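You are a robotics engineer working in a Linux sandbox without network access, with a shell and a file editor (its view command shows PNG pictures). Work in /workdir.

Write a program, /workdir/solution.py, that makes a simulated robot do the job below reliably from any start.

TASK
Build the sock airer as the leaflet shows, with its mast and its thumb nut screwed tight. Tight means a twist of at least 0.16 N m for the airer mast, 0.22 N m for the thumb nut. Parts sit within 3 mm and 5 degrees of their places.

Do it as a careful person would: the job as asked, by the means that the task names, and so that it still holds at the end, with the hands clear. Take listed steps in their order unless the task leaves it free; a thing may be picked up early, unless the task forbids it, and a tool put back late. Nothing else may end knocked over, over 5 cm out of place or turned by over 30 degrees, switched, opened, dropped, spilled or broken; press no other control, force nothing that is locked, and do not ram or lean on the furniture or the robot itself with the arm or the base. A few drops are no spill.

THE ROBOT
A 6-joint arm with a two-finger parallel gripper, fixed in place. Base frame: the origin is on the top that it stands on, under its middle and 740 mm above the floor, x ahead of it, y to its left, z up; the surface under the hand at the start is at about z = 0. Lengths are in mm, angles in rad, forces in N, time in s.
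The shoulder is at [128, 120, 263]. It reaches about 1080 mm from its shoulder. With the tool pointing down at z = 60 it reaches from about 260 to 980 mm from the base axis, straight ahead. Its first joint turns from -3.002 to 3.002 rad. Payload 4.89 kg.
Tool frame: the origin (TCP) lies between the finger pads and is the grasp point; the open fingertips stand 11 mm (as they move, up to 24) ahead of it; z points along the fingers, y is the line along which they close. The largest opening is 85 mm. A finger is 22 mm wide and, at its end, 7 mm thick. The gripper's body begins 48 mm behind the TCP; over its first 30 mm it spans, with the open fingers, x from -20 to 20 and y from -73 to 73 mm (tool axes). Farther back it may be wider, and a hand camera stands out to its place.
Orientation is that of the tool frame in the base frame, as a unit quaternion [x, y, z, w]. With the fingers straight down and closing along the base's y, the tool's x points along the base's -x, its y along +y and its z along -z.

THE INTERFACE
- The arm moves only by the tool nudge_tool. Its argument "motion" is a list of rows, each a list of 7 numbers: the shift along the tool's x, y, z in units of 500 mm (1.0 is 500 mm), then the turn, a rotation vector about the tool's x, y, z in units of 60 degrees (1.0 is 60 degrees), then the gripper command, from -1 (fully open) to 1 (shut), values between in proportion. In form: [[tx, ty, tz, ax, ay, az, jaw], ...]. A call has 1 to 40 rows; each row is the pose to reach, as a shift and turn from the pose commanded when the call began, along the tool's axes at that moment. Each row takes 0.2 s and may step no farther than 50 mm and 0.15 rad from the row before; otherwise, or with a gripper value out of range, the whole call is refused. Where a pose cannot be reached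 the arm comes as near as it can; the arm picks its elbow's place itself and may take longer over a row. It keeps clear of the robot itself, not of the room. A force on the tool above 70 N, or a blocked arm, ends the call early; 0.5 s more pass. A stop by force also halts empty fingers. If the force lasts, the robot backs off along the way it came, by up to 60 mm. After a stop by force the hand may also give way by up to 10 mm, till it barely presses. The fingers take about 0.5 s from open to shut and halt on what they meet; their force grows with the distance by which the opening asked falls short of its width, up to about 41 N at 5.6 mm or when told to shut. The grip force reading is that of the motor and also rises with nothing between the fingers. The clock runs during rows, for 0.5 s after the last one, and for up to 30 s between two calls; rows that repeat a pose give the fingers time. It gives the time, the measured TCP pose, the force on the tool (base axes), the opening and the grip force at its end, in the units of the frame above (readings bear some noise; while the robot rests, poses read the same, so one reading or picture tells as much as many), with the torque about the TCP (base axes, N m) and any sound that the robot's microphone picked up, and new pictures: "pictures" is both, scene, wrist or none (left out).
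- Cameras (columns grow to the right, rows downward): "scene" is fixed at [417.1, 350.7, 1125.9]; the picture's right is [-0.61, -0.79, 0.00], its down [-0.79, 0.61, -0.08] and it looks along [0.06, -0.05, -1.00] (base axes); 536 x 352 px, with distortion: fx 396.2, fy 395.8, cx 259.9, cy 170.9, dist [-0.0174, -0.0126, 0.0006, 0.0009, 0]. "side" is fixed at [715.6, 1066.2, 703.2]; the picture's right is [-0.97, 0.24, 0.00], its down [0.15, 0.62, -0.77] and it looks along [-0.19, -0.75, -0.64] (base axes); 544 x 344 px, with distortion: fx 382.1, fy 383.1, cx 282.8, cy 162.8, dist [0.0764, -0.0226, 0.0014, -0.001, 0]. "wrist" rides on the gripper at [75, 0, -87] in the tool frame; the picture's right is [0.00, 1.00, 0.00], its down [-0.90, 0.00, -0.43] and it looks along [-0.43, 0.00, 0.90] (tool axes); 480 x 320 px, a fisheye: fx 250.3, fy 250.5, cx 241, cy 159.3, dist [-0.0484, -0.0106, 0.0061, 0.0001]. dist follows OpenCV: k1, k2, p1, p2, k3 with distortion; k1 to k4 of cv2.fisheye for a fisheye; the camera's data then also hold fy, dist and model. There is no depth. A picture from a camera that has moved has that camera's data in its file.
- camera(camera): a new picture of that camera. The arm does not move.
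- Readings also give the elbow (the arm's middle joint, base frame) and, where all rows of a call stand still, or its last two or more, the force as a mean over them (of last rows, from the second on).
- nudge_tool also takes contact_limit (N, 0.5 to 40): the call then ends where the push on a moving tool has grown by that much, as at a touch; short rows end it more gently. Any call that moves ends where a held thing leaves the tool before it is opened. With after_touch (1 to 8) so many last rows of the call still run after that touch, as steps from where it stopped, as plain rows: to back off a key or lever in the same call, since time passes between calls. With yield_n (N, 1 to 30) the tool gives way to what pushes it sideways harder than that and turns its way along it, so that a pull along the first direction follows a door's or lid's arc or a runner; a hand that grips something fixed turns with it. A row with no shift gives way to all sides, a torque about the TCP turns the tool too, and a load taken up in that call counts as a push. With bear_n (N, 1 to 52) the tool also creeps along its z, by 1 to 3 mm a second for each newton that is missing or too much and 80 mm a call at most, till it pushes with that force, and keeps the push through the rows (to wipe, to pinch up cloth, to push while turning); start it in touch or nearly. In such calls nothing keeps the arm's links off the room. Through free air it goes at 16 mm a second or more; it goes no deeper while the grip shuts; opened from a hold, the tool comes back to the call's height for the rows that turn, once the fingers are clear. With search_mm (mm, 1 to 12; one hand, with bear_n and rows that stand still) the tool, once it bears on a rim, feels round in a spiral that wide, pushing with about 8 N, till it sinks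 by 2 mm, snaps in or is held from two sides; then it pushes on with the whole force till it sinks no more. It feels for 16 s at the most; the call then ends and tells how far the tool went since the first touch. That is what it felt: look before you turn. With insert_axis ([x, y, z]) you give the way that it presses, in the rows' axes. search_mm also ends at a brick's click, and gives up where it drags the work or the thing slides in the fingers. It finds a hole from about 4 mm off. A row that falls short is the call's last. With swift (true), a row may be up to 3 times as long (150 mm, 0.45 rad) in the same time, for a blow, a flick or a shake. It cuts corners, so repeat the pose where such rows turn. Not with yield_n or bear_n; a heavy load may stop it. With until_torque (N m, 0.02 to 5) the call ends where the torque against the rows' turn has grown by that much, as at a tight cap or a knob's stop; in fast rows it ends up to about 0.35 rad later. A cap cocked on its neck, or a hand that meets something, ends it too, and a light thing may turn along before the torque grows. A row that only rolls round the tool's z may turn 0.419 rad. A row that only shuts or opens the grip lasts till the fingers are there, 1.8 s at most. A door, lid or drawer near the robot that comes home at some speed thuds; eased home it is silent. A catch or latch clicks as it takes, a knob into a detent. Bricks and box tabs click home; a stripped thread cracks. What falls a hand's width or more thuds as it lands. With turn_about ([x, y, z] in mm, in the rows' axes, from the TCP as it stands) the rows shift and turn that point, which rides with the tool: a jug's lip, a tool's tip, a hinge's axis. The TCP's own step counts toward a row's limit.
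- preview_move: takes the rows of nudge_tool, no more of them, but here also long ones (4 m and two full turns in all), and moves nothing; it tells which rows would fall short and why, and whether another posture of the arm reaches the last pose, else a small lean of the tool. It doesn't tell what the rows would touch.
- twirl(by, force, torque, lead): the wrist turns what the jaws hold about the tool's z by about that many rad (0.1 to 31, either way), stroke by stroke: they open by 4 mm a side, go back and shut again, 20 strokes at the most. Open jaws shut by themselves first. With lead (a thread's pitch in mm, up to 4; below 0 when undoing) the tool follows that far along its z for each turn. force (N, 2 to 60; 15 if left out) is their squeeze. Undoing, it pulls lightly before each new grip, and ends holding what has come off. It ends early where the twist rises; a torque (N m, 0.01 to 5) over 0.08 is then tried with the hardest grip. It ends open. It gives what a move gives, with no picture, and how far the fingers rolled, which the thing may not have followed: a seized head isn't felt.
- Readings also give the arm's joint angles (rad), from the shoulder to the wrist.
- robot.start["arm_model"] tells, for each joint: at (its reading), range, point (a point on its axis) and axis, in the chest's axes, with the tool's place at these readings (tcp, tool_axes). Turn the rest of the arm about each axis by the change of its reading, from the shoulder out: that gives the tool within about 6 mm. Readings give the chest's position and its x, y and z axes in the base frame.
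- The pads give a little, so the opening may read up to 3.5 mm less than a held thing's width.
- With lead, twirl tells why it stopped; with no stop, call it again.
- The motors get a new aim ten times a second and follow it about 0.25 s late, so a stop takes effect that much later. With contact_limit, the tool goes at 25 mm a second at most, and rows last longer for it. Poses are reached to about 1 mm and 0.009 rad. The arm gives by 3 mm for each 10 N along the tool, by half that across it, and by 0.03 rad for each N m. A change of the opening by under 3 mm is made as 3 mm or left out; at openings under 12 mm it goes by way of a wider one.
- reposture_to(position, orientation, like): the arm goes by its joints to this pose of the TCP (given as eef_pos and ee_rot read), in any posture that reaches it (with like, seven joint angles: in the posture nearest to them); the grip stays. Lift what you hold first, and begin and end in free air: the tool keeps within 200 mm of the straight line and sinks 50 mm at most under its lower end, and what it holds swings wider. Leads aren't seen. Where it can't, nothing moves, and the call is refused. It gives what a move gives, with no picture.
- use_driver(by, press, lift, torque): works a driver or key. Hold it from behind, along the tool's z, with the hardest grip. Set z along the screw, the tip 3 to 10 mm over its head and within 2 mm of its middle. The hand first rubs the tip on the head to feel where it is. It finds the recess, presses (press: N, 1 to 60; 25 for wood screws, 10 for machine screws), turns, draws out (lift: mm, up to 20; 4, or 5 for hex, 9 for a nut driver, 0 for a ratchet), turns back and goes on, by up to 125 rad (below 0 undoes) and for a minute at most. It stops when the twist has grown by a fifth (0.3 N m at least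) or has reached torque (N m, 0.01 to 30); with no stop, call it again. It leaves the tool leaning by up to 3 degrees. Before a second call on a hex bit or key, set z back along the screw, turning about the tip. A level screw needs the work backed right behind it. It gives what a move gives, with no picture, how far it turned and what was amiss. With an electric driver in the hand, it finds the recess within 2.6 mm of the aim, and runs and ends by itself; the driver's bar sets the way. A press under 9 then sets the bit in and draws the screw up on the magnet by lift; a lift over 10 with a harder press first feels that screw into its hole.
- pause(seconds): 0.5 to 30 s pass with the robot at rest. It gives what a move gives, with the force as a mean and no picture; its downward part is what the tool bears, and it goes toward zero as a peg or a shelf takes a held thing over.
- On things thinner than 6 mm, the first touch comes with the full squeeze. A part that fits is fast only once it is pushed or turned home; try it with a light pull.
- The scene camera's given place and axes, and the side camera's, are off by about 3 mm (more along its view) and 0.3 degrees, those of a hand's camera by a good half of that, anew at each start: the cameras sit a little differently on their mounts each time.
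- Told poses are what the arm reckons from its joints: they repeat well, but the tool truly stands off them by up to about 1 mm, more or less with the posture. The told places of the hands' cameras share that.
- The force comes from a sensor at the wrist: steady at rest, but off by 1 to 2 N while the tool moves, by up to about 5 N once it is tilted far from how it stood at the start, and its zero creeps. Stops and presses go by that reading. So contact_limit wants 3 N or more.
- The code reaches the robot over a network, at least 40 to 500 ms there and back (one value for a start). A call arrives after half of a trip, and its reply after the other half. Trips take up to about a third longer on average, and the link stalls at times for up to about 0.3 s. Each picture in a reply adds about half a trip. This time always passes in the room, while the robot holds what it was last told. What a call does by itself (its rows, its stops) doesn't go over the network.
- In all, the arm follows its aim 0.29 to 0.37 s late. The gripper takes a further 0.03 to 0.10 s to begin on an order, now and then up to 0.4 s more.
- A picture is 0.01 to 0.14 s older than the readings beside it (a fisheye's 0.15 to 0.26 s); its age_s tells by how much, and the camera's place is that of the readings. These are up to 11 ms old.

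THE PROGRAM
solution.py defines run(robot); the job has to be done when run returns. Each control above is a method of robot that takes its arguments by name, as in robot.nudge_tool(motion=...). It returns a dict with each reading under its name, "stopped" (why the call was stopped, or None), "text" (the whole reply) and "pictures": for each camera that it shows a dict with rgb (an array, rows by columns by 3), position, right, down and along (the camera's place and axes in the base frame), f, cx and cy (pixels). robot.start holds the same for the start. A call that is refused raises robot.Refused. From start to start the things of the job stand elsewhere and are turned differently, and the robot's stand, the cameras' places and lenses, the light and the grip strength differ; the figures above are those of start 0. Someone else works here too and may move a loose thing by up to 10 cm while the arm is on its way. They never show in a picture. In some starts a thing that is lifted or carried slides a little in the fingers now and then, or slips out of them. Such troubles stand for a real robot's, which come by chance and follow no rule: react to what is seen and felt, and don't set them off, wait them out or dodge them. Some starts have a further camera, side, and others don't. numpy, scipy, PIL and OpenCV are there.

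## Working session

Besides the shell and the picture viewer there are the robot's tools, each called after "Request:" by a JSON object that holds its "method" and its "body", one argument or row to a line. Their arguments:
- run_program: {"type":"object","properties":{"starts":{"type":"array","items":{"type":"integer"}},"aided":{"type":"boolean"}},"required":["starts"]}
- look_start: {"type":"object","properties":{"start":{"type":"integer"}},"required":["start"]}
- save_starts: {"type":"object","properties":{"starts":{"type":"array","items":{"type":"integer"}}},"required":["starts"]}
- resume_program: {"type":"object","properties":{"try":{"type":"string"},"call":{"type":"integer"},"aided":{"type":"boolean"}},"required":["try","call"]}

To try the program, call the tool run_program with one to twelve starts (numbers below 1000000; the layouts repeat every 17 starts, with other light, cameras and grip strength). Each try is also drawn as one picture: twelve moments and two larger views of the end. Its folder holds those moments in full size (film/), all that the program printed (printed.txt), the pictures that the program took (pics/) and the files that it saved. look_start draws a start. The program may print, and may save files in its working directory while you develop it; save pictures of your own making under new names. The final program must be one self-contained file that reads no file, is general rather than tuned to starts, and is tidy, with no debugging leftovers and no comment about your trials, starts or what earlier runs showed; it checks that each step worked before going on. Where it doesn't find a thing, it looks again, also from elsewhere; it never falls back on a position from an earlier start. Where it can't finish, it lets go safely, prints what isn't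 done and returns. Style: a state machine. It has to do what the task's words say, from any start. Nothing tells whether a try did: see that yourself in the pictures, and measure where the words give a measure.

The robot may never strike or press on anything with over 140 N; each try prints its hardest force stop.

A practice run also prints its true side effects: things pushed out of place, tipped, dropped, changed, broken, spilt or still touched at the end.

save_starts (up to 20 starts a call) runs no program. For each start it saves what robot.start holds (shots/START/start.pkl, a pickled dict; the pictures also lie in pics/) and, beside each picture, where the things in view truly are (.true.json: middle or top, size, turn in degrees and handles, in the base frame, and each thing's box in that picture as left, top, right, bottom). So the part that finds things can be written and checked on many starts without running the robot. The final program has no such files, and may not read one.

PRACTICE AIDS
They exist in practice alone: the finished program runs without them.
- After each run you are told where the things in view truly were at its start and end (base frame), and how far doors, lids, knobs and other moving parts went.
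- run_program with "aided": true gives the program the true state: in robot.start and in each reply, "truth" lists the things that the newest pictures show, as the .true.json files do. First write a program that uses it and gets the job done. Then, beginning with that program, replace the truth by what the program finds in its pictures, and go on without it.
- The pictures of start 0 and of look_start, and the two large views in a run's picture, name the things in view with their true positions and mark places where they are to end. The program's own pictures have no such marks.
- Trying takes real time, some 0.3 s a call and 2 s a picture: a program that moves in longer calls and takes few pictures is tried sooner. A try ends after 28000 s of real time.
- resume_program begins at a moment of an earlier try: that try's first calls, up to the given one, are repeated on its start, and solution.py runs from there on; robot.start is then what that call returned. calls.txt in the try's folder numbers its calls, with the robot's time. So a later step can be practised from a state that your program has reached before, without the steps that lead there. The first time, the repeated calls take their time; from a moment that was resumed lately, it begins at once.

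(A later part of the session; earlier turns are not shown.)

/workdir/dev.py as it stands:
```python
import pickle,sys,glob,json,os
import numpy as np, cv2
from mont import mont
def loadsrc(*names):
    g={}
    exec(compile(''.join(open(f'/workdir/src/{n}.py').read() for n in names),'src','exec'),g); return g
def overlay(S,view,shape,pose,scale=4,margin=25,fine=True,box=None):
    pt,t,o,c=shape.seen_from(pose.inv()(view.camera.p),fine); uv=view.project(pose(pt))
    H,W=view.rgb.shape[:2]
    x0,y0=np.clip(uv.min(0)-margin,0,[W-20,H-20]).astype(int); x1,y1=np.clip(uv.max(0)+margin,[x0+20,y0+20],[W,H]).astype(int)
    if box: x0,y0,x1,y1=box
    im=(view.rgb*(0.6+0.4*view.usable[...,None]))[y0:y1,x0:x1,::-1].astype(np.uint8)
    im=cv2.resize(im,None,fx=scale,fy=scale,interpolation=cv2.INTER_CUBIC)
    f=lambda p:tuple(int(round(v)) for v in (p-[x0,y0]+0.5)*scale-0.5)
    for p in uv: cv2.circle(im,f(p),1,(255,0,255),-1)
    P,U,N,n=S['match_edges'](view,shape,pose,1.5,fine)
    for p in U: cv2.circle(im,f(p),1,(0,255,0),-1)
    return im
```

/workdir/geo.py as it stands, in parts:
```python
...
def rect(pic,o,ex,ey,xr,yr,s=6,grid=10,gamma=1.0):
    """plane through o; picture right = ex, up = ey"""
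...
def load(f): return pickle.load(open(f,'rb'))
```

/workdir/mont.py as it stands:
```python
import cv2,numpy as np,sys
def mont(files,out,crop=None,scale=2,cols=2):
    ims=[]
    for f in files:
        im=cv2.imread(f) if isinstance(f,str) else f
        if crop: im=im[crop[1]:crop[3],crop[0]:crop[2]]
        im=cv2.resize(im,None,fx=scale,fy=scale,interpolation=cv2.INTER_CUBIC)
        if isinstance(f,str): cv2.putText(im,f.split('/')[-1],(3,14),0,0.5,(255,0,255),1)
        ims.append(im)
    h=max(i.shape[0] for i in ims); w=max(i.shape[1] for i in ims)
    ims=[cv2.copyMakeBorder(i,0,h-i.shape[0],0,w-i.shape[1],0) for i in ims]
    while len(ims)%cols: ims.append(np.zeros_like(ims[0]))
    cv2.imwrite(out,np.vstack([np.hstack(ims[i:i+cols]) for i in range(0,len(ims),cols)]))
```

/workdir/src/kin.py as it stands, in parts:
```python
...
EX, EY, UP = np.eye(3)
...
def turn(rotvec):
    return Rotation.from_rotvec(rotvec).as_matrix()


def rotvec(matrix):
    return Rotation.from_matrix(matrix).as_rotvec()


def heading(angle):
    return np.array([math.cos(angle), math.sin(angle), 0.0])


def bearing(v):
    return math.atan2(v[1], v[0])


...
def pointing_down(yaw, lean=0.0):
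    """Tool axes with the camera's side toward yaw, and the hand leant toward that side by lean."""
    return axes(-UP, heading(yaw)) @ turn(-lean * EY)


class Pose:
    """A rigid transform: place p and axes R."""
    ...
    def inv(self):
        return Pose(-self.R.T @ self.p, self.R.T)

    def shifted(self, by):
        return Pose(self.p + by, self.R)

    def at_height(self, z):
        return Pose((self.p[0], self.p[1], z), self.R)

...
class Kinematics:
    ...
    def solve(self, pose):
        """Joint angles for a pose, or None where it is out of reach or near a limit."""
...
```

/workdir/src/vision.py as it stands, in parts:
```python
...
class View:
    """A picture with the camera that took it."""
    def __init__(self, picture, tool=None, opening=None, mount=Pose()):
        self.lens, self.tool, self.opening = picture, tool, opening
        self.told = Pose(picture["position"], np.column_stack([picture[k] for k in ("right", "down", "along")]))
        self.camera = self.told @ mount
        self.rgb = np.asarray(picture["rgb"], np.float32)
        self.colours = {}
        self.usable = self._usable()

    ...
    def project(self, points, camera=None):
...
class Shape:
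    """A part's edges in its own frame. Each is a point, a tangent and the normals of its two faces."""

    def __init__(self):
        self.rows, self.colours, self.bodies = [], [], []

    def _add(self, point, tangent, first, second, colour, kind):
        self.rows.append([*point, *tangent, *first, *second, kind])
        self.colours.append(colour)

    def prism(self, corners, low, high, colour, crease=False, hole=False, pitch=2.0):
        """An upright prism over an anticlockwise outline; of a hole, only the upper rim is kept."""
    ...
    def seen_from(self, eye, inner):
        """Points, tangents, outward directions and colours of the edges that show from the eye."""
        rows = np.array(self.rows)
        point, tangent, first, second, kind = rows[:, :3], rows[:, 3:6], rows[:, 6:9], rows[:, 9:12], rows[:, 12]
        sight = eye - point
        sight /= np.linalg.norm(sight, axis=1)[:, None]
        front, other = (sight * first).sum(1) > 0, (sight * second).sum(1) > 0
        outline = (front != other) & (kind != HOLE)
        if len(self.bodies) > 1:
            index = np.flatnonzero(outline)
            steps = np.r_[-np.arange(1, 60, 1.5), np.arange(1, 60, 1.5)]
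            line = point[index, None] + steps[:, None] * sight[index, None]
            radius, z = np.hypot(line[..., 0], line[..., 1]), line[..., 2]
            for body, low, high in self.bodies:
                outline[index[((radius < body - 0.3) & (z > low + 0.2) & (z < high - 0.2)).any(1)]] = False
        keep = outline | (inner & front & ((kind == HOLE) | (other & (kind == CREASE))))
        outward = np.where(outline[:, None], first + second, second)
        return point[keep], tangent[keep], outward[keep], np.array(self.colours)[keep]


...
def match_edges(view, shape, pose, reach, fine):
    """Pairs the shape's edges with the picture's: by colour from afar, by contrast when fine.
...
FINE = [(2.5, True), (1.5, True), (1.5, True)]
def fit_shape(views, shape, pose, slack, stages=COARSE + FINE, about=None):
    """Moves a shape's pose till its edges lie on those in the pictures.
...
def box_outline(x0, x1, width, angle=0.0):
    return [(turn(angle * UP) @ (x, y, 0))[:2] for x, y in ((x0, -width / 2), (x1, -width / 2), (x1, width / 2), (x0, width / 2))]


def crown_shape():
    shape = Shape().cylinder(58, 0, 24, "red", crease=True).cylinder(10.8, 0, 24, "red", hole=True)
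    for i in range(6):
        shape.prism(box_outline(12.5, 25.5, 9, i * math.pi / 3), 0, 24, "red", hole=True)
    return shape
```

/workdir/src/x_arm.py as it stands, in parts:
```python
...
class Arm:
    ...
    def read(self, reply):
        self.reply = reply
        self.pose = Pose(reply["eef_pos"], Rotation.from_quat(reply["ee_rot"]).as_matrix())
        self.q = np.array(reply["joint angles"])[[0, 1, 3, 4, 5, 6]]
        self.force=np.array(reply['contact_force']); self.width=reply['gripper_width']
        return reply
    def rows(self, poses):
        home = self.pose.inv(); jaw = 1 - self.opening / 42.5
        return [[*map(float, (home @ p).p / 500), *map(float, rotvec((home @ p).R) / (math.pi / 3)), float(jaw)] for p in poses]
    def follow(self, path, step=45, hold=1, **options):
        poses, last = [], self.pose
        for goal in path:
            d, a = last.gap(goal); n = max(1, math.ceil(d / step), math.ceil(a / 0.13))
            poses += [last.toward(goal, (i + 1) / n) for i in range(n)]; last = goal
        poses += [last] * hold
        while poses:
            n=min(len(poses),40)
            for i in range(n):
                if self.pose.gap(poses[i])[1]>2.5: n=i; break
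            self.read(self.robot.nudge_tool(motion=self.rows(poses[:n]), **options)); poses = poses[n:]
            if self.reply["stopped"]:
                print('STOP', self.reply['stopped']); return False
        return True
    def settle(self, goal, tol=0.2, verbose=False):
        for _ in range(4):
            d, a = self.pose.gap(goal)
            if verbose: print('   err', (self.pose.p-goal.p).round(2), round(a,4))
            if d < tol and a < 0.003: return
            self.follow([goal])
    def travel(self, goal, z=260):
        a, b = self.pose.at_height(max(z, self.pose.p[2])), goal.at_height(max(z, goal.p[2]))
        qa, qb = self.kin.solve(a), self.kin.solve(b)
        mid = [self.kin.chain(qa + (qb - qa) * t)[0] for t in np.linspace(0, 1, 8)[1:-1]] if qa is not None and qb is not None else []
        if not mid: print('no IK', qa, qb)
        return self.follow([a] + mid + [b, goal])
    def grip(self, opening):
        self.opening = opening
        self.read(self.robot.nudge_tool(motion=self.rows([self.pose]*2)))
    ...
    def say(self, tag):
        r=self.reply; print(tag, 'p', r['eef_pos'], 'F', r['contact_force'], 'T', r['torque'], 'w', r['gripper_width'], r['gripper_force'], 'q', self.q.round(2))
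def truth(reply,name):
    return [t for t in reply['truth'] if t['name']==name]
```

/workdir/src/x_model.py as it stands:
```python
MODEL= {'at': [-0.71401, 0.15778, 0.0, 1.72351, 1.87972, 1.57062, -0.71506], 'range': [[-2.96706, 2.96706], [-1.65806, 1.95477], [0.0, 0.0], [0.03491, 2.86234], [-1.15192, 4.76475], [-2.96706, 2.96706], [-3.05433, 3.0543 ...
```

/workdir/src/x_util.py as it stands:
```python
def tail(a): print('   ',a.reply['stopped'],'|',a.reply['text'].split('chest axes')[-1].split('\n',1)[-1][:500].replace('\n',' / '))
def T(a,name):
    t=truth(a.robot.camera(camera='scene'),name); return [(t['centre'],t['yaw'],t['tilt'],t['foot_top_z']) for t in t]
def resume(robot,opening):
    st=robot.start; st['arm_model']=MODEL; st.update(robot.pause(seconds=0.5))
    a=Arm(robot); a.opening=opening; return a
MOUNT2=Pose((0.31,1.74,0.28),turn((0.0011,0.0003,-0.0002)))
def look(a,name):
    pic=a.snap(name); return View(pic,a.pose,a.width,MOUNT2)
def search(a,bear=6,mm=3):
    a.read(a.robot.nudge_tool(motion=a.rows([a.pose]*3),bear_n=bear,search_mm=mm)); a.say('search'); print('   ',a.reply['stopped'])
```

Request:
{"method": "resume_program", "body": {
  "try": "017_start2",
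  "call": 92,
  "aided": true
}}

```text
start 2: the program ran to its end; ended at 279 s after 14 calls; force stops 0; side effects: sa arm4 is still touched; picture: runs/018_start2/film.png
truly, at the start (base frame, mm): airer foot middle [681.0, 213.0, 25.0], turned 77.0 degrees; drip dish middle [439.0, 309.0, 11.0], turned -110.0 degrees; slotted crown middle [713.0, 552.0, 12.0], turned -4.0 degrees; airer arm middle [879.0, 361.0, 34.0], turned -45.0 degrees; airer arm middle [849.0, 332.0, 34.0], turned -45.0 degrees; airer arm middle [820.0, 302.0, 34.0], turned -45.0 degrees; airer arm middle [511.0, -6.0, 34.0], turned -45.0 degrees; airer arm middle [482.0, -36.0, 34.0], turned -45.0 degrees; airer arm middle [452.0, -66.0, 34.0], turned -45.0 degrees; locking disc middle [618.0, 44.0, 4.0], turned -134.0 degrees; airer mast middle [457.0, 98.0, 15.0], turned -136.0 degrees; thumb nut middle [337.0, 205.0, 13.0], turned -46.0 degrees; wool rinse flask cap middle [512.0, -330.0, 177.0], turned -133.0 degrees; wool rinse flask middle [512.0, -330.0, 93.0], turned -133.0 degrees; washing line carton middle [419.0, -424.0, 40.0], turned -133.0 degrees; sock airer leaflet middle [807.0, 3.0, 133.0], turned -134.0 degrees
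truly, at the end (base frame, mm): airer foot middle [681.0, 213.0, 25.0], turned 77.0 degrees; drip dish middle [681.0, 212.0, 25.0], turned -109.0 degrees; slotted crown middle [680.0, 213.0, 183.0], turned -4.0 degrees; airer arm middle [879.0, 361.0, 34.0], turned -45.0 degrees; airer arm middle [849.0, 332.0, 34.0], turned -45.0 degrees; airer arm middle [820.0, 302.0, 34.0], turned -45.0 degrees; airer arm middle [511.0, -6.0, 34.0], turned -45.0 degrees; airer arm middle [611.0, 217.0, 228.0], turned 176.0 degrees; airer arm middle [452.0, -66.0, 34.0], turned -45.0 degrees; locking disc middle [618.0, 44.0, 4.0], turned -134.0 degrees; airer mast middle [681.0, 213.0, 133.0], turned 78.0 degrees; thumb nut middle [337.0, 205.0, 13.0], turned -46.0 degrees; sock airer leaflet middle [807.0, 3.0, 133.0], turned -134.0 degrees
arm p [458.2, -12.0, 64.9] F [-0.7, -0.3, 0.8] T [-0.02, -0.08, 0.03] w 8.1 24.9 q [-0.37  0.3   2.45  2.75  1.57  0.41]
up p [457.9, -11.9, 110.0] F [-0.2, -0.1, -0.6] T [0.04, -0.05, -0.01] w 8.1 25.3 q [-0.37  0.15  2.42  2.57  1.57  0.41]
[ 0.1367424   0.35876551  1.62974796  1.98851346  1.57079633 -2.93503708]
[([879.0, 361.0, 34.0], -45.0, 0, [13.0, 54.0]), ([849.0, 332.0, 34.0], -45.0, 0, [13.0, 54.0]), ([820.0, 302.0, 34.0], -45.0, 0, [13.0, 54.0]), ([511.0, -6.0, 34.0], -45.0, 0, [13.0, 54.0]), ([611.0, 217.0, 228.0], 176.0, 0, [208.0, 249.0]), ([452.0, -66.0, 34.0], -45.0, 0, [13.0, 54.0])]
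```

```bash
cd /workdir
python3 -c "
from mont import mont
mont(['runs/018_start2/arm_%s.png'%s for s in ('pre','held','up','over')]+['runs/017_start2/crown_%s.png'%s for s in ('over','on')],'v/a.png',(130,40,350,280),1.9,3)"
```

```text
(no output)
```

View /workdir/v/a.png

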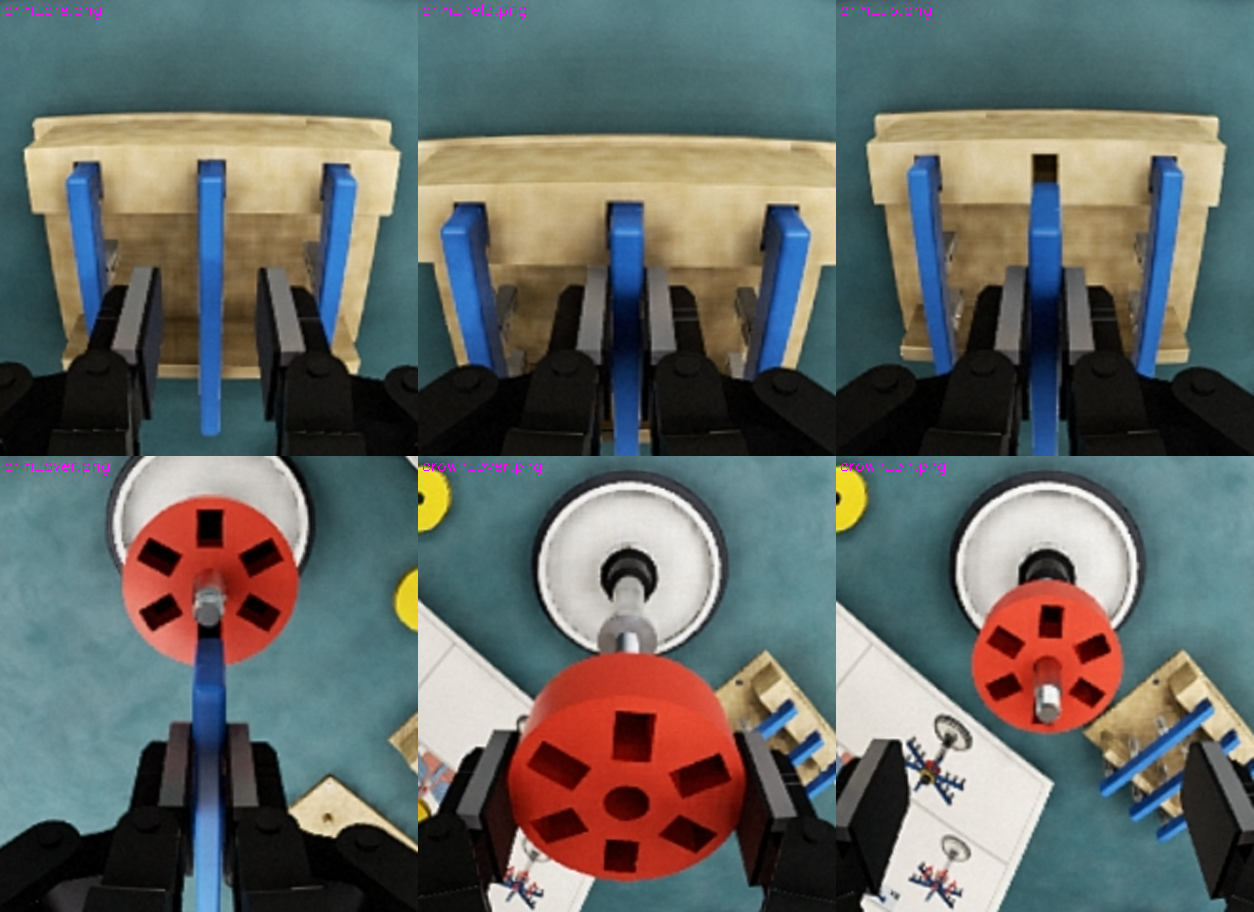

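```bash
cd /workdir && cat > ex9.py <<'EOF'
def run(robot):
    a=resume(robot,0); k=a.kin
    v=look(a,'o'); foot=np.array([681,213,0.])
    f=fit_shape([v],crown_shape(),Pose([681,213,171],turn(math.radians(-4)*UP)),[10,10,0,0,0,0.2]); print(f.pose.p,f.share,np.degrees(rotvec(f.pose.R)), v.told.p-v.tool([75,0,-87]))
    g=a.pose
    a.follow([g.at_height(214)],contact_limit=3,step=4); a.say('down'); print(T(a,'airer arm')[4],T(a,'slotted crown')); look(a,'down')
    if a.pose.p[2]>222: search(a,4,2); print(T(a,'airer arm')[4],T(a,'slotted crown')); look(a,'searched')
    a.grip(24); print(T(a,'airer arm')[4],T(a,'slotted crown')); a.follow([a.pose.at_height(270)]); look(a,'on')
EOF
cat src/kin.py src/vision.py src/x_model.py src/x_arm.py src/x_util.py ex9.py > solution.py; tail -1 runs/018_start2/calls.txt
```

```text
106 278.6 s camera
```

Request:
{"method": "resume_program", "body": {
  "try": "018_start2",
  "call": 106,
  "aided": true
}}

```text
start 2: the program ran to its end; ended at 296 s after 15 calls; force stops 0; side effects: none; picture: runs/019_start2/film.png
truly, at the start (base frame, mm): airer foot middle [681.0, 213.0, 25.0], turned 77.0 degrees; drip dish middle [439.0, 309.0, 11.0], turned -110.0 degrees; slotted crown middle [713.0, 552.0, 12.0], turned -4.0 degrees; airer arm middle [879.0, 361.0, 34.0], turned -45.0 degrees; airer arm middle [849.0, 332.0, 34.0], turned -45.0 degrees; airer arm middle [820.0, 302.0, 34.0], turned -45.0 degrees; airer arm middle [511.0, -6.0, 34.0], turned -45.0 degrees; airer arm middle [482.0, -36.0, 34.0], turned -45.0 degrees; airer arm middle [452.0, -66.0, 34.0], turned -45.0 degrees; locking disc middle [618.0, 44.0, 4.0], turned -134.0 degrees; airer mast middle [457.0, 98.0, 15.0], turned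 -136.0 degrees; thumb nut middle [337.0, 205.0, 13.0], turned -46.0 degrees; wool rinse flask cap middle [512.0, -330.0, 177.0], turned -133.0 degrees; wool rinse flask middle [512.0, -330.0, 93.0], turned -133.0 degrees; washing line carton middle [419.0, -424.0, 40.0], turned -133.0 degrees; sock airer leaflet middle [807.0, 3.0, 133.0], turned -134.0 degrees
truly, at the end (base frame, mm): airer foot middle [681.0, 213.0, 25.0], turned 77.0 degrees; drip dish middle [681.0, 212.0, 25.0], turned -109.0 degrees; slotted crown middle [681.0, 213.0, 184.0], turned -2.0 degrees; airer arm middle [879.0, 361.0, 34.0], turned -45.0 degrees; airer arm middle [849.0, 332.0, 34.0], turned -45.0 degrees; airer arm middle [820.0, 302.0, 34.0], turned -45.0 degrees; airer arm middle [511.0, -6.0, 34.0], turned -45.0 degrees; airer arm middle [609.0, 215.0, 183.0], turned 178.0 degrees; airer arm middle [452.0, -66.0, 34.0], turned -45.0 degrees; locking disc middle [618.0, 44.0, 4.0], turned -134.0 degrees; airer mast middle [681.0, 213.0, 133.0], turned 78.0 degrees; thumb nut middle [337.0, 205.0, 13.0], turned -46.0 degrees; sock airer leaflet middle [807.0, 3.0, 133.0], turned -134.0 degrees
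[680.19181184 213.80643333 171.        ] 0.8671586715867159 [ 0.          0.         -4.11739565] [ 0.60820172  0.75704182 -0.15998227]
STOP stopped in row 8: the force on the tool changed by as much as was asked; the commanded pose now lies on the row's line, as far along as the tool got
down p [642.8, 215.4, 237.8] F [-0.6, 0.2, 1.1] T [-0.04, -0.08, 0.02] w 8.1 24.9 q [ 0.14  0.38  1.66  2.04  1.57 -2.93]
([611.0, 217.0, 207.0], 176.0, 0, [186.0, 227.0]) [([680.0, 213.0, 183.0], -4.0, 0, [171.0, 195.0])]
search p [640.4, 214.9, 219.9] F [-0.4, -0.1, 0.6] T [0.01, -0.06, 0.0] w 8.1 25.0 q [ 0.14  0.39  1.7   2.09  1.57 -2.93]
    stopped in row 3: it sank and bears again, or is held from two sides; the commanded pose is now the measured one
([609.0, 217.0, 188.0], 176.0, 0, [167.0, 209.0]) [([680.0, 212.0, 184.0], -2.0, 1, [171.0, 196.0])]
([609.0, 215.0, 183.0], 178.0, 6, [157.0, 210.0]) [([681.0, 213.0, 184.0], -2.0, 3, [170.0, 198.0])]
```

```bash
cd /workdir && cat > ex9.py <<'EOF'
def run(robot):
    a=resume(robot,0); k=a.kin
    R=pointing_down(math.radians(90))
    a.travel(Pose([560,400,120],R),275)
    a.follow([Pose([560,400,45],R)],contact_limit=3,step=5); a.say('down'); a.grip(70); a.read(robot.pause(seconds=2))
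    a.follow([a.pose.at_height(100)]); t=truth(robot.camera(camera='wrist'),'airer arm'); print(t)
    c=min((np.array(x['centre']) for x in t),key=lambda c:np.hypot(c[0]-560,c[1]-400)); c[2]=0; a.opening=85
    for i,(yaw,lean) in enumerate(((180,-0.0),(0,0.0),(90,0),(180,0.3))):
        R=pointing_down(math.radians(yaw),lean); g=Pose(c+[0,0,45]-55*heading(math.radians(yaw)),R)
        if abs(k.solve(g)[5])>2.9: continue
        a.travel(g,70); look(a,f'side{i}')
EOF
cat src/kin.py src/vision.py src/x_model.py src/x_arm.py src/x_util.py ex9.py > solution.py; sed -i 's/if abs(k.solve(g)\[5\])>2.9/if k.solve(g) is None/' solution.py
```

```text
(no output)
```

Request:
{"method": "resume_program", "body": {
  "try": "018_start2",
  "call": 106,
  "aided": true
}}

```text
start 2: the program ran to its end; ended at 331 s after 18 calls; force stops 0; side effects: none; picture: runs/020_start2/film.png
truly, at the start (base frame, mm): airer foot middle [681.0, 213.0, 25.0], turned 77.0 degrees; drip dish middle [439.0, 309.0, 11.0], turned -110.0 degrees; slotted crown middle [713.0, 552.0, 12.0], turned -4.0 degrees; airer arm middle [879.0, 361.0, 34.0], turned -45.0 degrees; airer arm middle [849.0, 332.0, 34.0], turned -45.0 degrees; airer arm middle [820.0, 302.0, 34.0], turned -45.0 degrees; airer arm middle [511.0, -6.0, 34.0], turned -45.0 degrees; airer arm middle [482.0, -36.0, 34.0], turned -45.0 degrees; airer arm middle [452.0, -66.0, 34.0], turned -45.0 degrees; locking disc middle [618.0, 44.0, 4.0], turned -134.0 degrees; airer mast middle [457.0, 98.0, 15.0], turned -136.0 degrees; thumb nut middle [337.0, 205.0, 13.0], turned -46.0 degrees; wool rinse flask cap middle [512.0, -330.0, 177.0], turned -133.0 degrees; wool rinse flask middle [512.0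, -330.0, 93.0], turned -133.0 degrees; washing line carton middle [419.0, -424.0, 40.0], turned -133.0 degrees; sock airer leaflet middle [807.0, 3.0, 133.0], turned -134.0 degrees
truly, at the end (base frame, mm): airer foot middle [681.0, 213.0, 25.0], turned 77.0 degrees; drip dish middle [681.0, 212.0, 25.0], turned -109.0 degrees; slotted crown middle [680.0, 213.0, 183.0], turned -4.0 degrees; airer arm middle [879.0, 361.0, 34.0], turned -45.0 degrees; airer arm middle [849.0, 332.0, 34.0], turned -45.0 degrees; airer arm middle [820.0, 302.0, 34.0], turned -45.0 degrees; airer arm middle [511.0, -6.0, 34.0], turned -45.0 degrees; airer arm middle [562.0, 367.0, 21.0], turned -90.0 degrees; airer arm middle [452.0, -66.0, 34.0], turned -45.0 degrees; locking disc middle [618.0, 44.0, 4.0], turned -134.0 degrees; airer mast middle [681.0, 213.0, 133.0], turned 78.0 degrees; thumb nut middle [337.0, 205.0, 13.0], turned -46.0 degrees; sock airer leaflet middle [807.0, 3.0, 133.0], turned -134.0 degrees
STOP stopped in row 16: the force on the tool changed by as much as was asked; the commanded pose now lies on the row's line, as far along as the tool got
down p [560.7, 400.1, 51.6] F [-0.2, 0.4, 0.8] T [0.01, -0.04, 0.01] w 8.1 24.4 q [0.46 0.69 1.74 2.44 1.57 2.03]
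[{'name': 'airer arm', 'centre': [879.0, 361.0, 34.0], 'size': [118.0, 8.0, 41.0], 'yaw': -45.0, 'tilt': 0, 'foot_top_z': [13.0, 54.0]}, {'name': 'airer arm', 'centre': [849.0, 332.0, 34.0], 'size': [118.0, 8.0, 41.0], 'yaw': -45.0, 'tilt': 0, 'foot_top_z': [13.0, 54.0]}, {'name': 'airer arm', 'centre': [820.0, 302.0, 34.0], 'size': [118.0, 8.0, 41.0], 'yaw': -45.0, 'tilt': 0, 'foot_top_z': [13.0, 54.0]}, {'name': 'airer arm', 'centre': [511.0, -6.0, 34.0], 'size': [118.0, 8.0, 41.0], 'yaw': -45.0, 'tilt': 0, 'foot_top_z': [13.0, 54.0]}, {'name': 'airer arm', 'centre': [562.0, 367.0, 21.0], 'size': [118.0, 8.0, 41.0], 'yaw': -90.0, 'tilt': 0, 'foot_top_z': [0.0, 41.0]}, {'name': 'airer arm', 'centre': [452.0, -66.0, 34.0], 'size': [118.0, 8.0, 41.0], 'yaw': -45.0, 'tilt': 0, 'foot_top_z': [13.0, 54.0]}]
```

```bash
cd /workdir && ls runs/020_start2/*.pkl; cat > t4.py <<'EOF'
from dev import *
import geo
S=loadsrc('kin','vision'); globals().update(S)
M=Pose((0.31,1.74,0.28),turn((0.0011,0.0003,-0.0002)))
ims=[]
for i in (0,3):
    pic,p,R,T,w=geo.load(f'runs/020_start2/side{i}.pkl'); v=View(pic,Pose(p,R),w,M)
    pic=dict(pic,position=v.camera.p,right=v.camera.R[:,0],down=v.camera.R[:,1],along=v.camera.R[:,2]); print(v.camera.p)
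    ims.append(pic['rgb'][:,:,::-1])
mont(ims,'v/a.png',None,1.3,2)
EOF
python3 t4.py
```

```text
runs/020_start2/side0.pkl
runs/020_start2/side1.pkl
runs/020_start2/side2.pkl
runs/020_start2/side3.pkl
[543.790446 368.79955  132.404517]
[522.474019 368.502596 107.568283]
```

View /workdir/v/a.png

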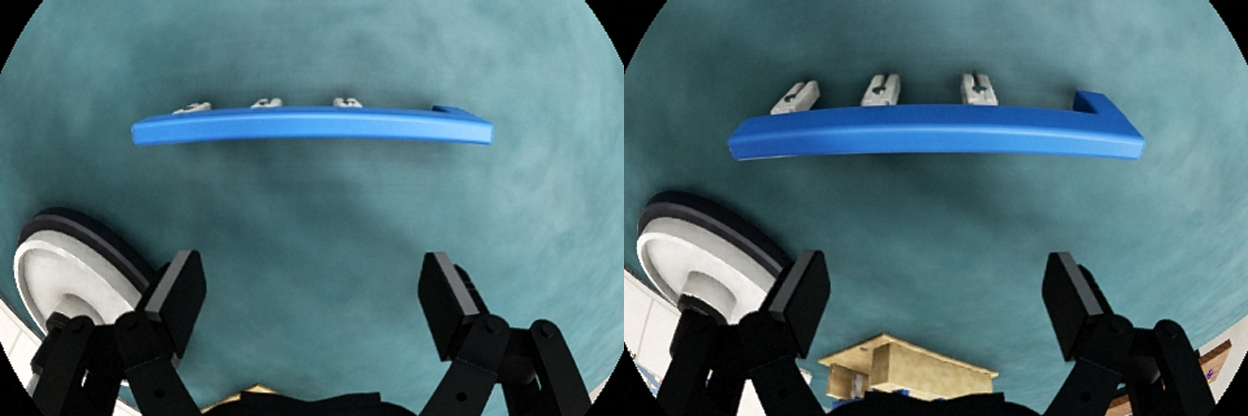

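```bash
cd /workdir && cat > t4.py <<'EOF'
from dev import *
import geo
S=loadsrc('kin','vision'); globals().update(S)
M=Pose((0.31,1.74,0.28),turn((0.0011,0.0003,-0.0002)))
V=[]
for i in range(4):
    pic,p,R,T,w=geo.load(f'runs/020_start2/side{i}.pkl'); V.append(View(pic,Pose(p,R),w,M))
def arm(L=118,H=14,W=8,tl=12,td=18):
    s=Shape().prism(box_outline(0,L,W),-H,0,'blue'); s.prism(box_outline(0,tl,W),-H-td,-H,'blue'); return s
f=fit_shape(V,arm(),Pose([562,426,41],turn(-math.pi/2*UP)),[5,5,2,0.05,0.05,0.1]); print(f.pose.p,np.degrees(rotvec(f.pose.R)),f.share)
v=V[3]; pic=dict(v.lens,position=v.camera.p,right=v.camera.R[:,0],down=v.camera.R[:,1],along=v.camera.R[:,2])
a=geo.rect(pic,f.pose([0,-4,0]),f.pose.R[:,0],f.pose.R[:,2],(-10,128),(-46,8),s=8,gamma=0.8)
v=V[0]; pic=dict(v.lens,position=v.camera.p,right=v.camera.R[:,0],down=v.camera.R[:,1],along=v.camera.R[:,2])
b=geo.rect(pic,f.pose.p,f.pose.R[:,0],f.pose.R[:,1],(-10,128),(-16,12),s=8,gamma=0.8)
cv2.imwrite('v/a.png',np.vstack([a,b]))
EOF
python3 t4.py
```

```text
[562.03443061 427.31096917  39.44010546] [  1.33024957  -1.65133313 -90.24780306] 0.5564516129032258
```

View /workdir/v/a.png

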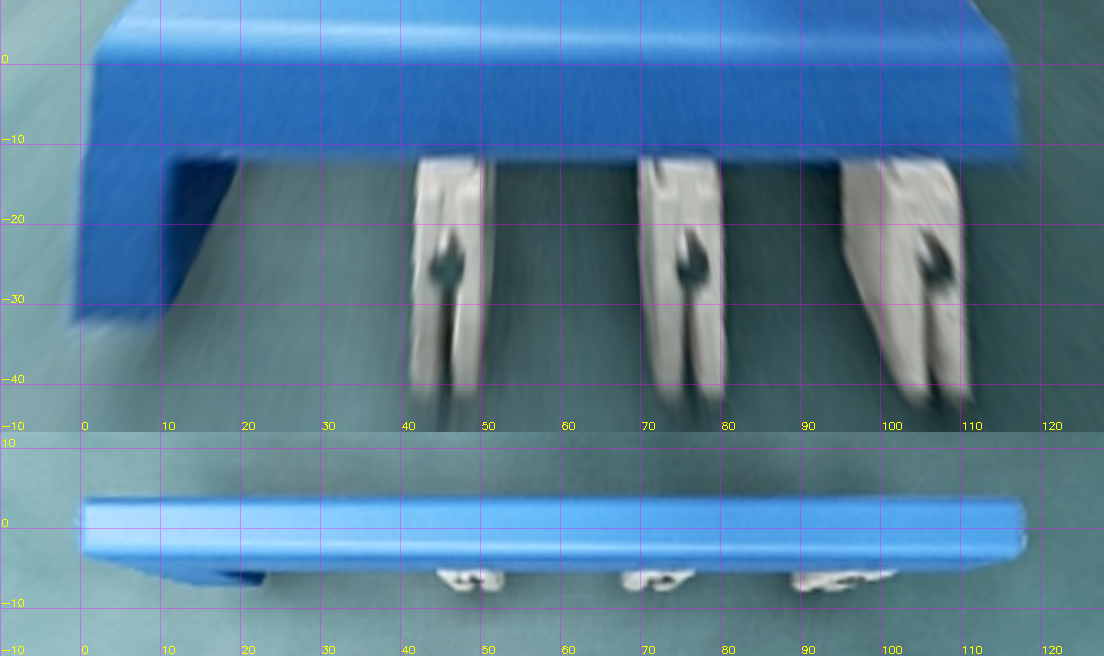

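```bash
cd /workdir && cat t2.py | head -50; python3 - <<'EOF'
import re
s=open('/workdir/src/vision.py').read()
s=s.replace('''    def __init__(self):
        self.rows, self.colours, self.bodies = [], [], []

    def _add(self, point, tangent, first, second, colour, kind):
        self.rows.append([*point, *tangent, *first, *second, kind])
''','''    def __init__(self, rounding=0.0):
        self.rows, self.colours, self.bodies, self.rounding = [], [], [], rounding

    def _add(self, point, tangent, first, second, colour, kind):
        self.rows.append([*point, *tangent, *first, *second, kind])
''')
s=s.replace('''        keep = outline | (inner''','''        across = np.cross(tangent, sight)
        across *= (np.sign((across * (first + second)).sum(1)) / (np.linalg.norm(across, axis=1) + 1e-9))[:, None]
        square = outline & ((first * second).sum(1) < 0.5)
        point = point + self.rounding * square[:, None] * (across - first - second)
        keep = outline | (inner''')
open('/workdir/src/vision.py','w').write(s)
EOF
cat > t4.py <<'EOF'
from dev import *
import geo
S=loadsrc('kin','vision'); globals().update(S)
M=Pose((0.31,1.74,0.28),turn((0.0011,0.0003,-0.0002)))
V=[]
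for i in range(4):
    pic,p,R,T,w=geo.load(f'runs/020_start2/side{i}.pkl'); V.append(View(pic,Pose(p,R),w,M))
from scipy.optimize import minimize
SIDE=Pose((0,0,0),np.column_stack([EX,UP,-EY]))   # shape's (x,y,z) = (along, up, -across)
def arm(L=118,H=14,W=8,tl=12,td=18,r=1.5):
    return Shape(r).prism([(0,0),(0,-H-td),(tl,-H-td),(tl,-H),(L,-H),(L,0)],-W/2,W/2,'blue')
P0=Pose([562,427,41],turn(-math.pi/2*UP))@SIDE
def ev(x,show=False):
    sh=arm(*x); f=fit_shape(V,sh,P0,[5,5,2,0,0,0.1],[(4,False)]+FINE)
    e=np.concatenate([((v.project(f.pose(pt))-uv)*n).sum(1) for v in V for pt,uv,n,_ in [match_edges(v,sh,f.pose,1.5,True)]])
    if show: print(f.pose.p,f.share,f.count,np.std(e)); return sh,f
    return -np.exp(-(e/0.5)**2).sum()/sum(match_edges(v,sh,f.pose,1.5,True)[3] for v in V)
x=np.array([118,14,8,12,18,1.5])
for it in range(2):
  for i,vals in enumerate(([116,117,117.5,118,118.5,119],[11,12,13,14,15],[7.5,8,8.5],[10,11,11.5,12,13],[16,17,18,19,20,21],[0,0.5,1,1.5,2,2.5])):
    sc=[]
    for v in vals: y=x.copy(); y[i]=v; sc.append(ev(y))
    x[i]=vals[int(np.argmin(sc))]; print(i,vals,np.round(sc,3))
print(x); sh,f=ev(x,True)
mont([overlay(S,v,sh,f.pose,3,10) for v in V],'v/a.png',None,1,2)
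EOF
python3 t4.py
```

```text
from dev import *
S=loadsrc('kin','vision'); globals().update(S)
M=Pose([0.3075,1.743,0.28],turn([0.0011,0.0003,-0.0002]))
def V(n,d='runs/003_start2/'):
    o=pickle.load(open(d+n+'.pkl','rb')); return View(o[0],Pose(o[1],o[2]),o[4] if len(o)>4 else 85,M)
def tune(name,views,make,x0,pose,slack,prior=1.0):
    x=np.array(x0,float); f=fit_shape(views,make(x),pose,slack)
    for it in range(3):
        sh=make(x); f=fit_shape(views,sh,f.pose,slack,FINE)
        def cost(y):
            sh=make(y); g=fit_shape(views,sh,f.pose,slack,FINE[1:]); c=0;n=0
            for v in views:
                P,U,N,k=match_edges(v,sh,g.pose,1.5,True); m=((v.project(g.pose(P))-U)*N).sum(1); c+=np.log1p((m/0.5)**2).sum()+(k-len(m))*2; n+=k
            return c/n
        for i in range(len(x)):
            ds=np.array([-1,-0.5,0,0.5,1])*prior/(1+it); cs=[cost(x+d*np.eye(len(x))[i]) for d in ds]; x[i]+=ds[np.argmin(cs)]
    sh=make(x); f=fit_shape(views,sh,f.pose,slack,FINE); print(name,x.round(2),f.pose.p.round(2),f.pose.R[:,2].round(3),round(f.share,2),f.count)
    return [overlay(S,v,sh,f.pose,2.5,12) for v in views]
ims=[]
ims+=tune('foot',[V('foot_top'),V('foot_a')],lambda x:Shape().cylinder(x[0],0,x[1],'thing',crease=True),[150,11],Pose([681.5,214,0]),[10,10,0,0,0,0])
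ims+=tune('dish',[V('dish_top'),V('dish_a')],lambda x:Shape().cylinder(x[0],0,x[1],'thing').cylinder(x[2],0,x[3],'white',hole=True).cylinder(x[4],0,x[1],'white',hole=True),[132,11,33,22,123],Pose([439.5,310,0]),[10,10,0,0,0,0])
ims+=tune('nut',[V('nut_top'),V('nut_a')],lambda x:Shape().cylinder(x[0],0,x[1],'black'),[34,22],Pose([337.5,206,0]),[10,10,0,0,0,0])
ims+=tune('disc',[V('disc_a')],lambda x:Shape().cylinder(x[0],0,8,'yellow',crease=True).cylinder(x[1],0,8,'yellow',hole=True),[54,11],Pose([618.5,45,0]),[10,10,0,0,0,0])
mont(ims,'v/a.png',None,1,4)
ax=unit(heading(math.radians(-136))-0.053*UP); mast=Pose(np.array([457.5,99,15.])-97*ax,axes(ax,UP))
mk=lambda x:Shape().cylinder(40,0,x[0],'black').cylinder(x[1],x[0],x[2],'black').cylinder(x[3],x[2],x[4],'thing').cylinder(x[5],x[4],x[6],'thing').cylinder(x[7],x[6],x[8],'thing').cylinder(8,x[8],x[9],'thing')
ims=tune('mast',[V('mast_top'),V('mast_a'),V('mast_b')],mk,[6,28,38,18,131,26,137,10,180,193],mast,[10,10,5,.1,.1,.1],2)
mk=lambda x:Shape().prism(box_outline(0,x[0],x[1]),-x[2],-x[3],'blue',crease=True)
a=math.radians(-45)
ims+=tune('arm',[V('armB_top'),V('armB_c')],mk,[118,8,14,0],Pose(np.array([482.5,-35,54])-59*heading(a),turn(a*UP)),[10,10,0,0,0,0.1])
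mont(ims,'v/b.png',None,1,3)
0 [116, 117, 117.5, 118, 118.5, 119] [-0.501 -0.516 -0.527 -0.522 -0.501 -0.478]
1 [11, 12, 13, 14, 15] [-0.41  -0.459 -0.555 -0.527 -0.404]
2 [7.5, 8, 8.5] [-0.359 -0.555 -0.399]
3 [10, 11, 11.5, 12, 13] [-0.547 -0.538 -0.545 -0.555 -0.542]
4 [16, 17, 18, 19, 20, 21] [-0.537 -0.546 -0.555 -0.553 -0.535 -0.526]
5 [0, 0.5, 1, 1.5, 2, 2.5] [-0.335 -0.391 -0.541 -0.555 -0.465 -0.394]
0 [116, 117, 117.5, 118, 118.5, 119] [-0.528 -0.541 -0.555 -0.54  -0.528 -0.51 ]
1 [11, 12, 13, 14, 15] [-0.41  -0.459 -0.555 -0.527 -0.404]
2 [7.5, 8, 8.5] [-0.359 -0.555 -0.399]
3 [10, 11, 11.5, 12, 13] [-0.547 -0.538 -0.545 -0.555 -0.542]
4 [16, 17, 18, 19, 20, 21] [-0.537 -0.546 -0.555 -0.553 -0.535 -0.526]
5 [0, 0.5, 1, 1.5, 2, 2.5] [-0.335 -0.391 -0.541 -0.555 -0.465 -0.394]
[117.5  13.    8.   12.   18.    1.5]
[562.03962251 426.9321537   40.6552334 ] 0.8318739054290718 475 0.5787645235242929
```

View /workdir/v/a.png

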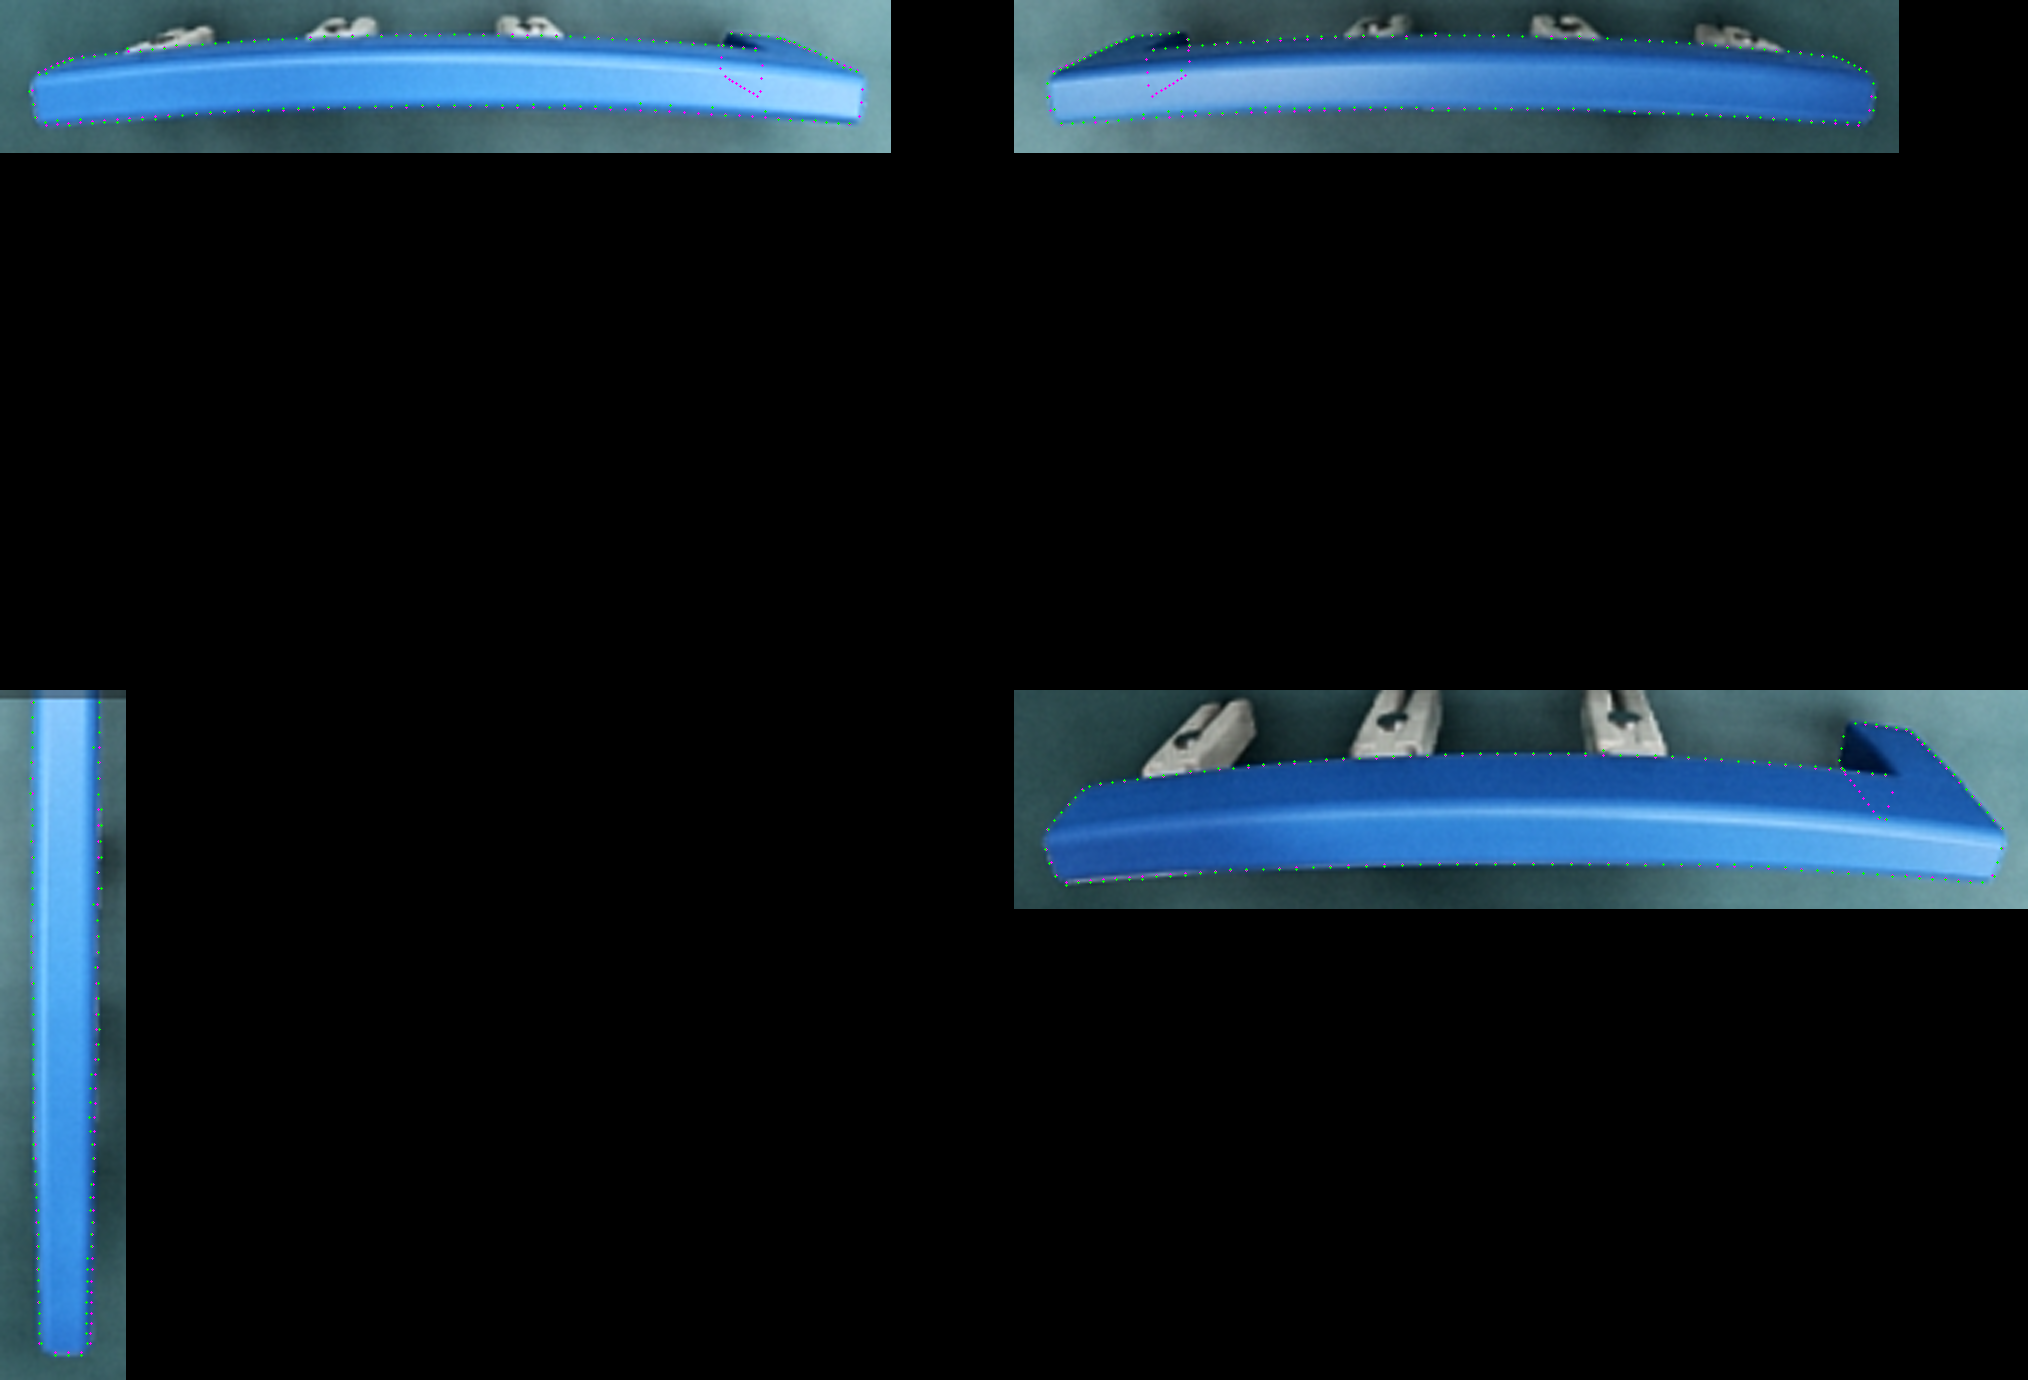

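```bash
cd /workdir
cat >> src/x_util.py <<'EOF'
SIDE=Pose((0,0,0),np.column_stack([EX,UP,-EY]))
ARM=Shape(1.5).prism([(0,0),(0,-31.5),(12,-31.5),(12,-13.5),(118,-13.5),(118,0)],-4,4,'blue')
EOF
cat > ex9.py <<'EOF'
def run(robot):
    a=resume(robot,0); k=a.kin
    held=Pose((26.5,0,11),np.diag([-1,1,-1.]))@SIDE
    crown=Pose([680.5,213.5,171],turn(math.radians(176)*UP))
    for n,(dx,dy) in enumerate([(0,0),(0,.5),(0,-.5),(0,1),(0,-1),(1,0),(-1,0),(0,1.5),(0,-1.5),(1.6,0),(-1.6,0)]):
        v=look(a,f'o{n}'); bias=np.array([0.7,0.78,-0.2])
        f=fit_shape([v],crown_shape(),crown,[3,3,0,0,0,0.1]); crown=f.pose
        tool=Pose(v.told.p-a.pose.R@[75,0,-87],a.pose.R)
        h=fit_shape([v],ARM,tool@held,[2,1,1,0,0.02,0.01],[(4,False)]+FINE,about=tool); H=tool.inv()@h.pose
        g=(crown@Pose((13+dx,dy,24+13.5))@SIDE@H.inv()).shifted(-bias)
        a.follow([g.shifted([0,0,20.5])],step=10); a.settle(g.shifted([0,0,20.5]),0.3); e0=crown.R.T@(a.pose.p-g.p)+[dx,dy,0]
        a.follow([g.shifted([0,0,8])],contact_limit=3,step=2); e=crown.R.T@(a.pose.p-g.p)+[dx,dy,0]
        print((dx,dy),'crown',crown.p.round(1),round(math.degrees(bearing(crown.R[:,0])),1),round(f.share,2),'held',H.p.round(2),np.degrees(rotvec(held.R.T@H.R)).round(1),round(h.share,2),'err',e0.round(2),e.round(2),a.force)
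        a.follow([a.pose.shifted([0,0,260-a.pose.p[2]])],step=10)
EOF
cat src/kin.py src/vision.py src/x_model.py src/x_arm.py src/x_util.py ex9.py | sed "s/print('STOP', self.reply\['stopped'\]); //" > solution.py
```

```text
(no output)
```

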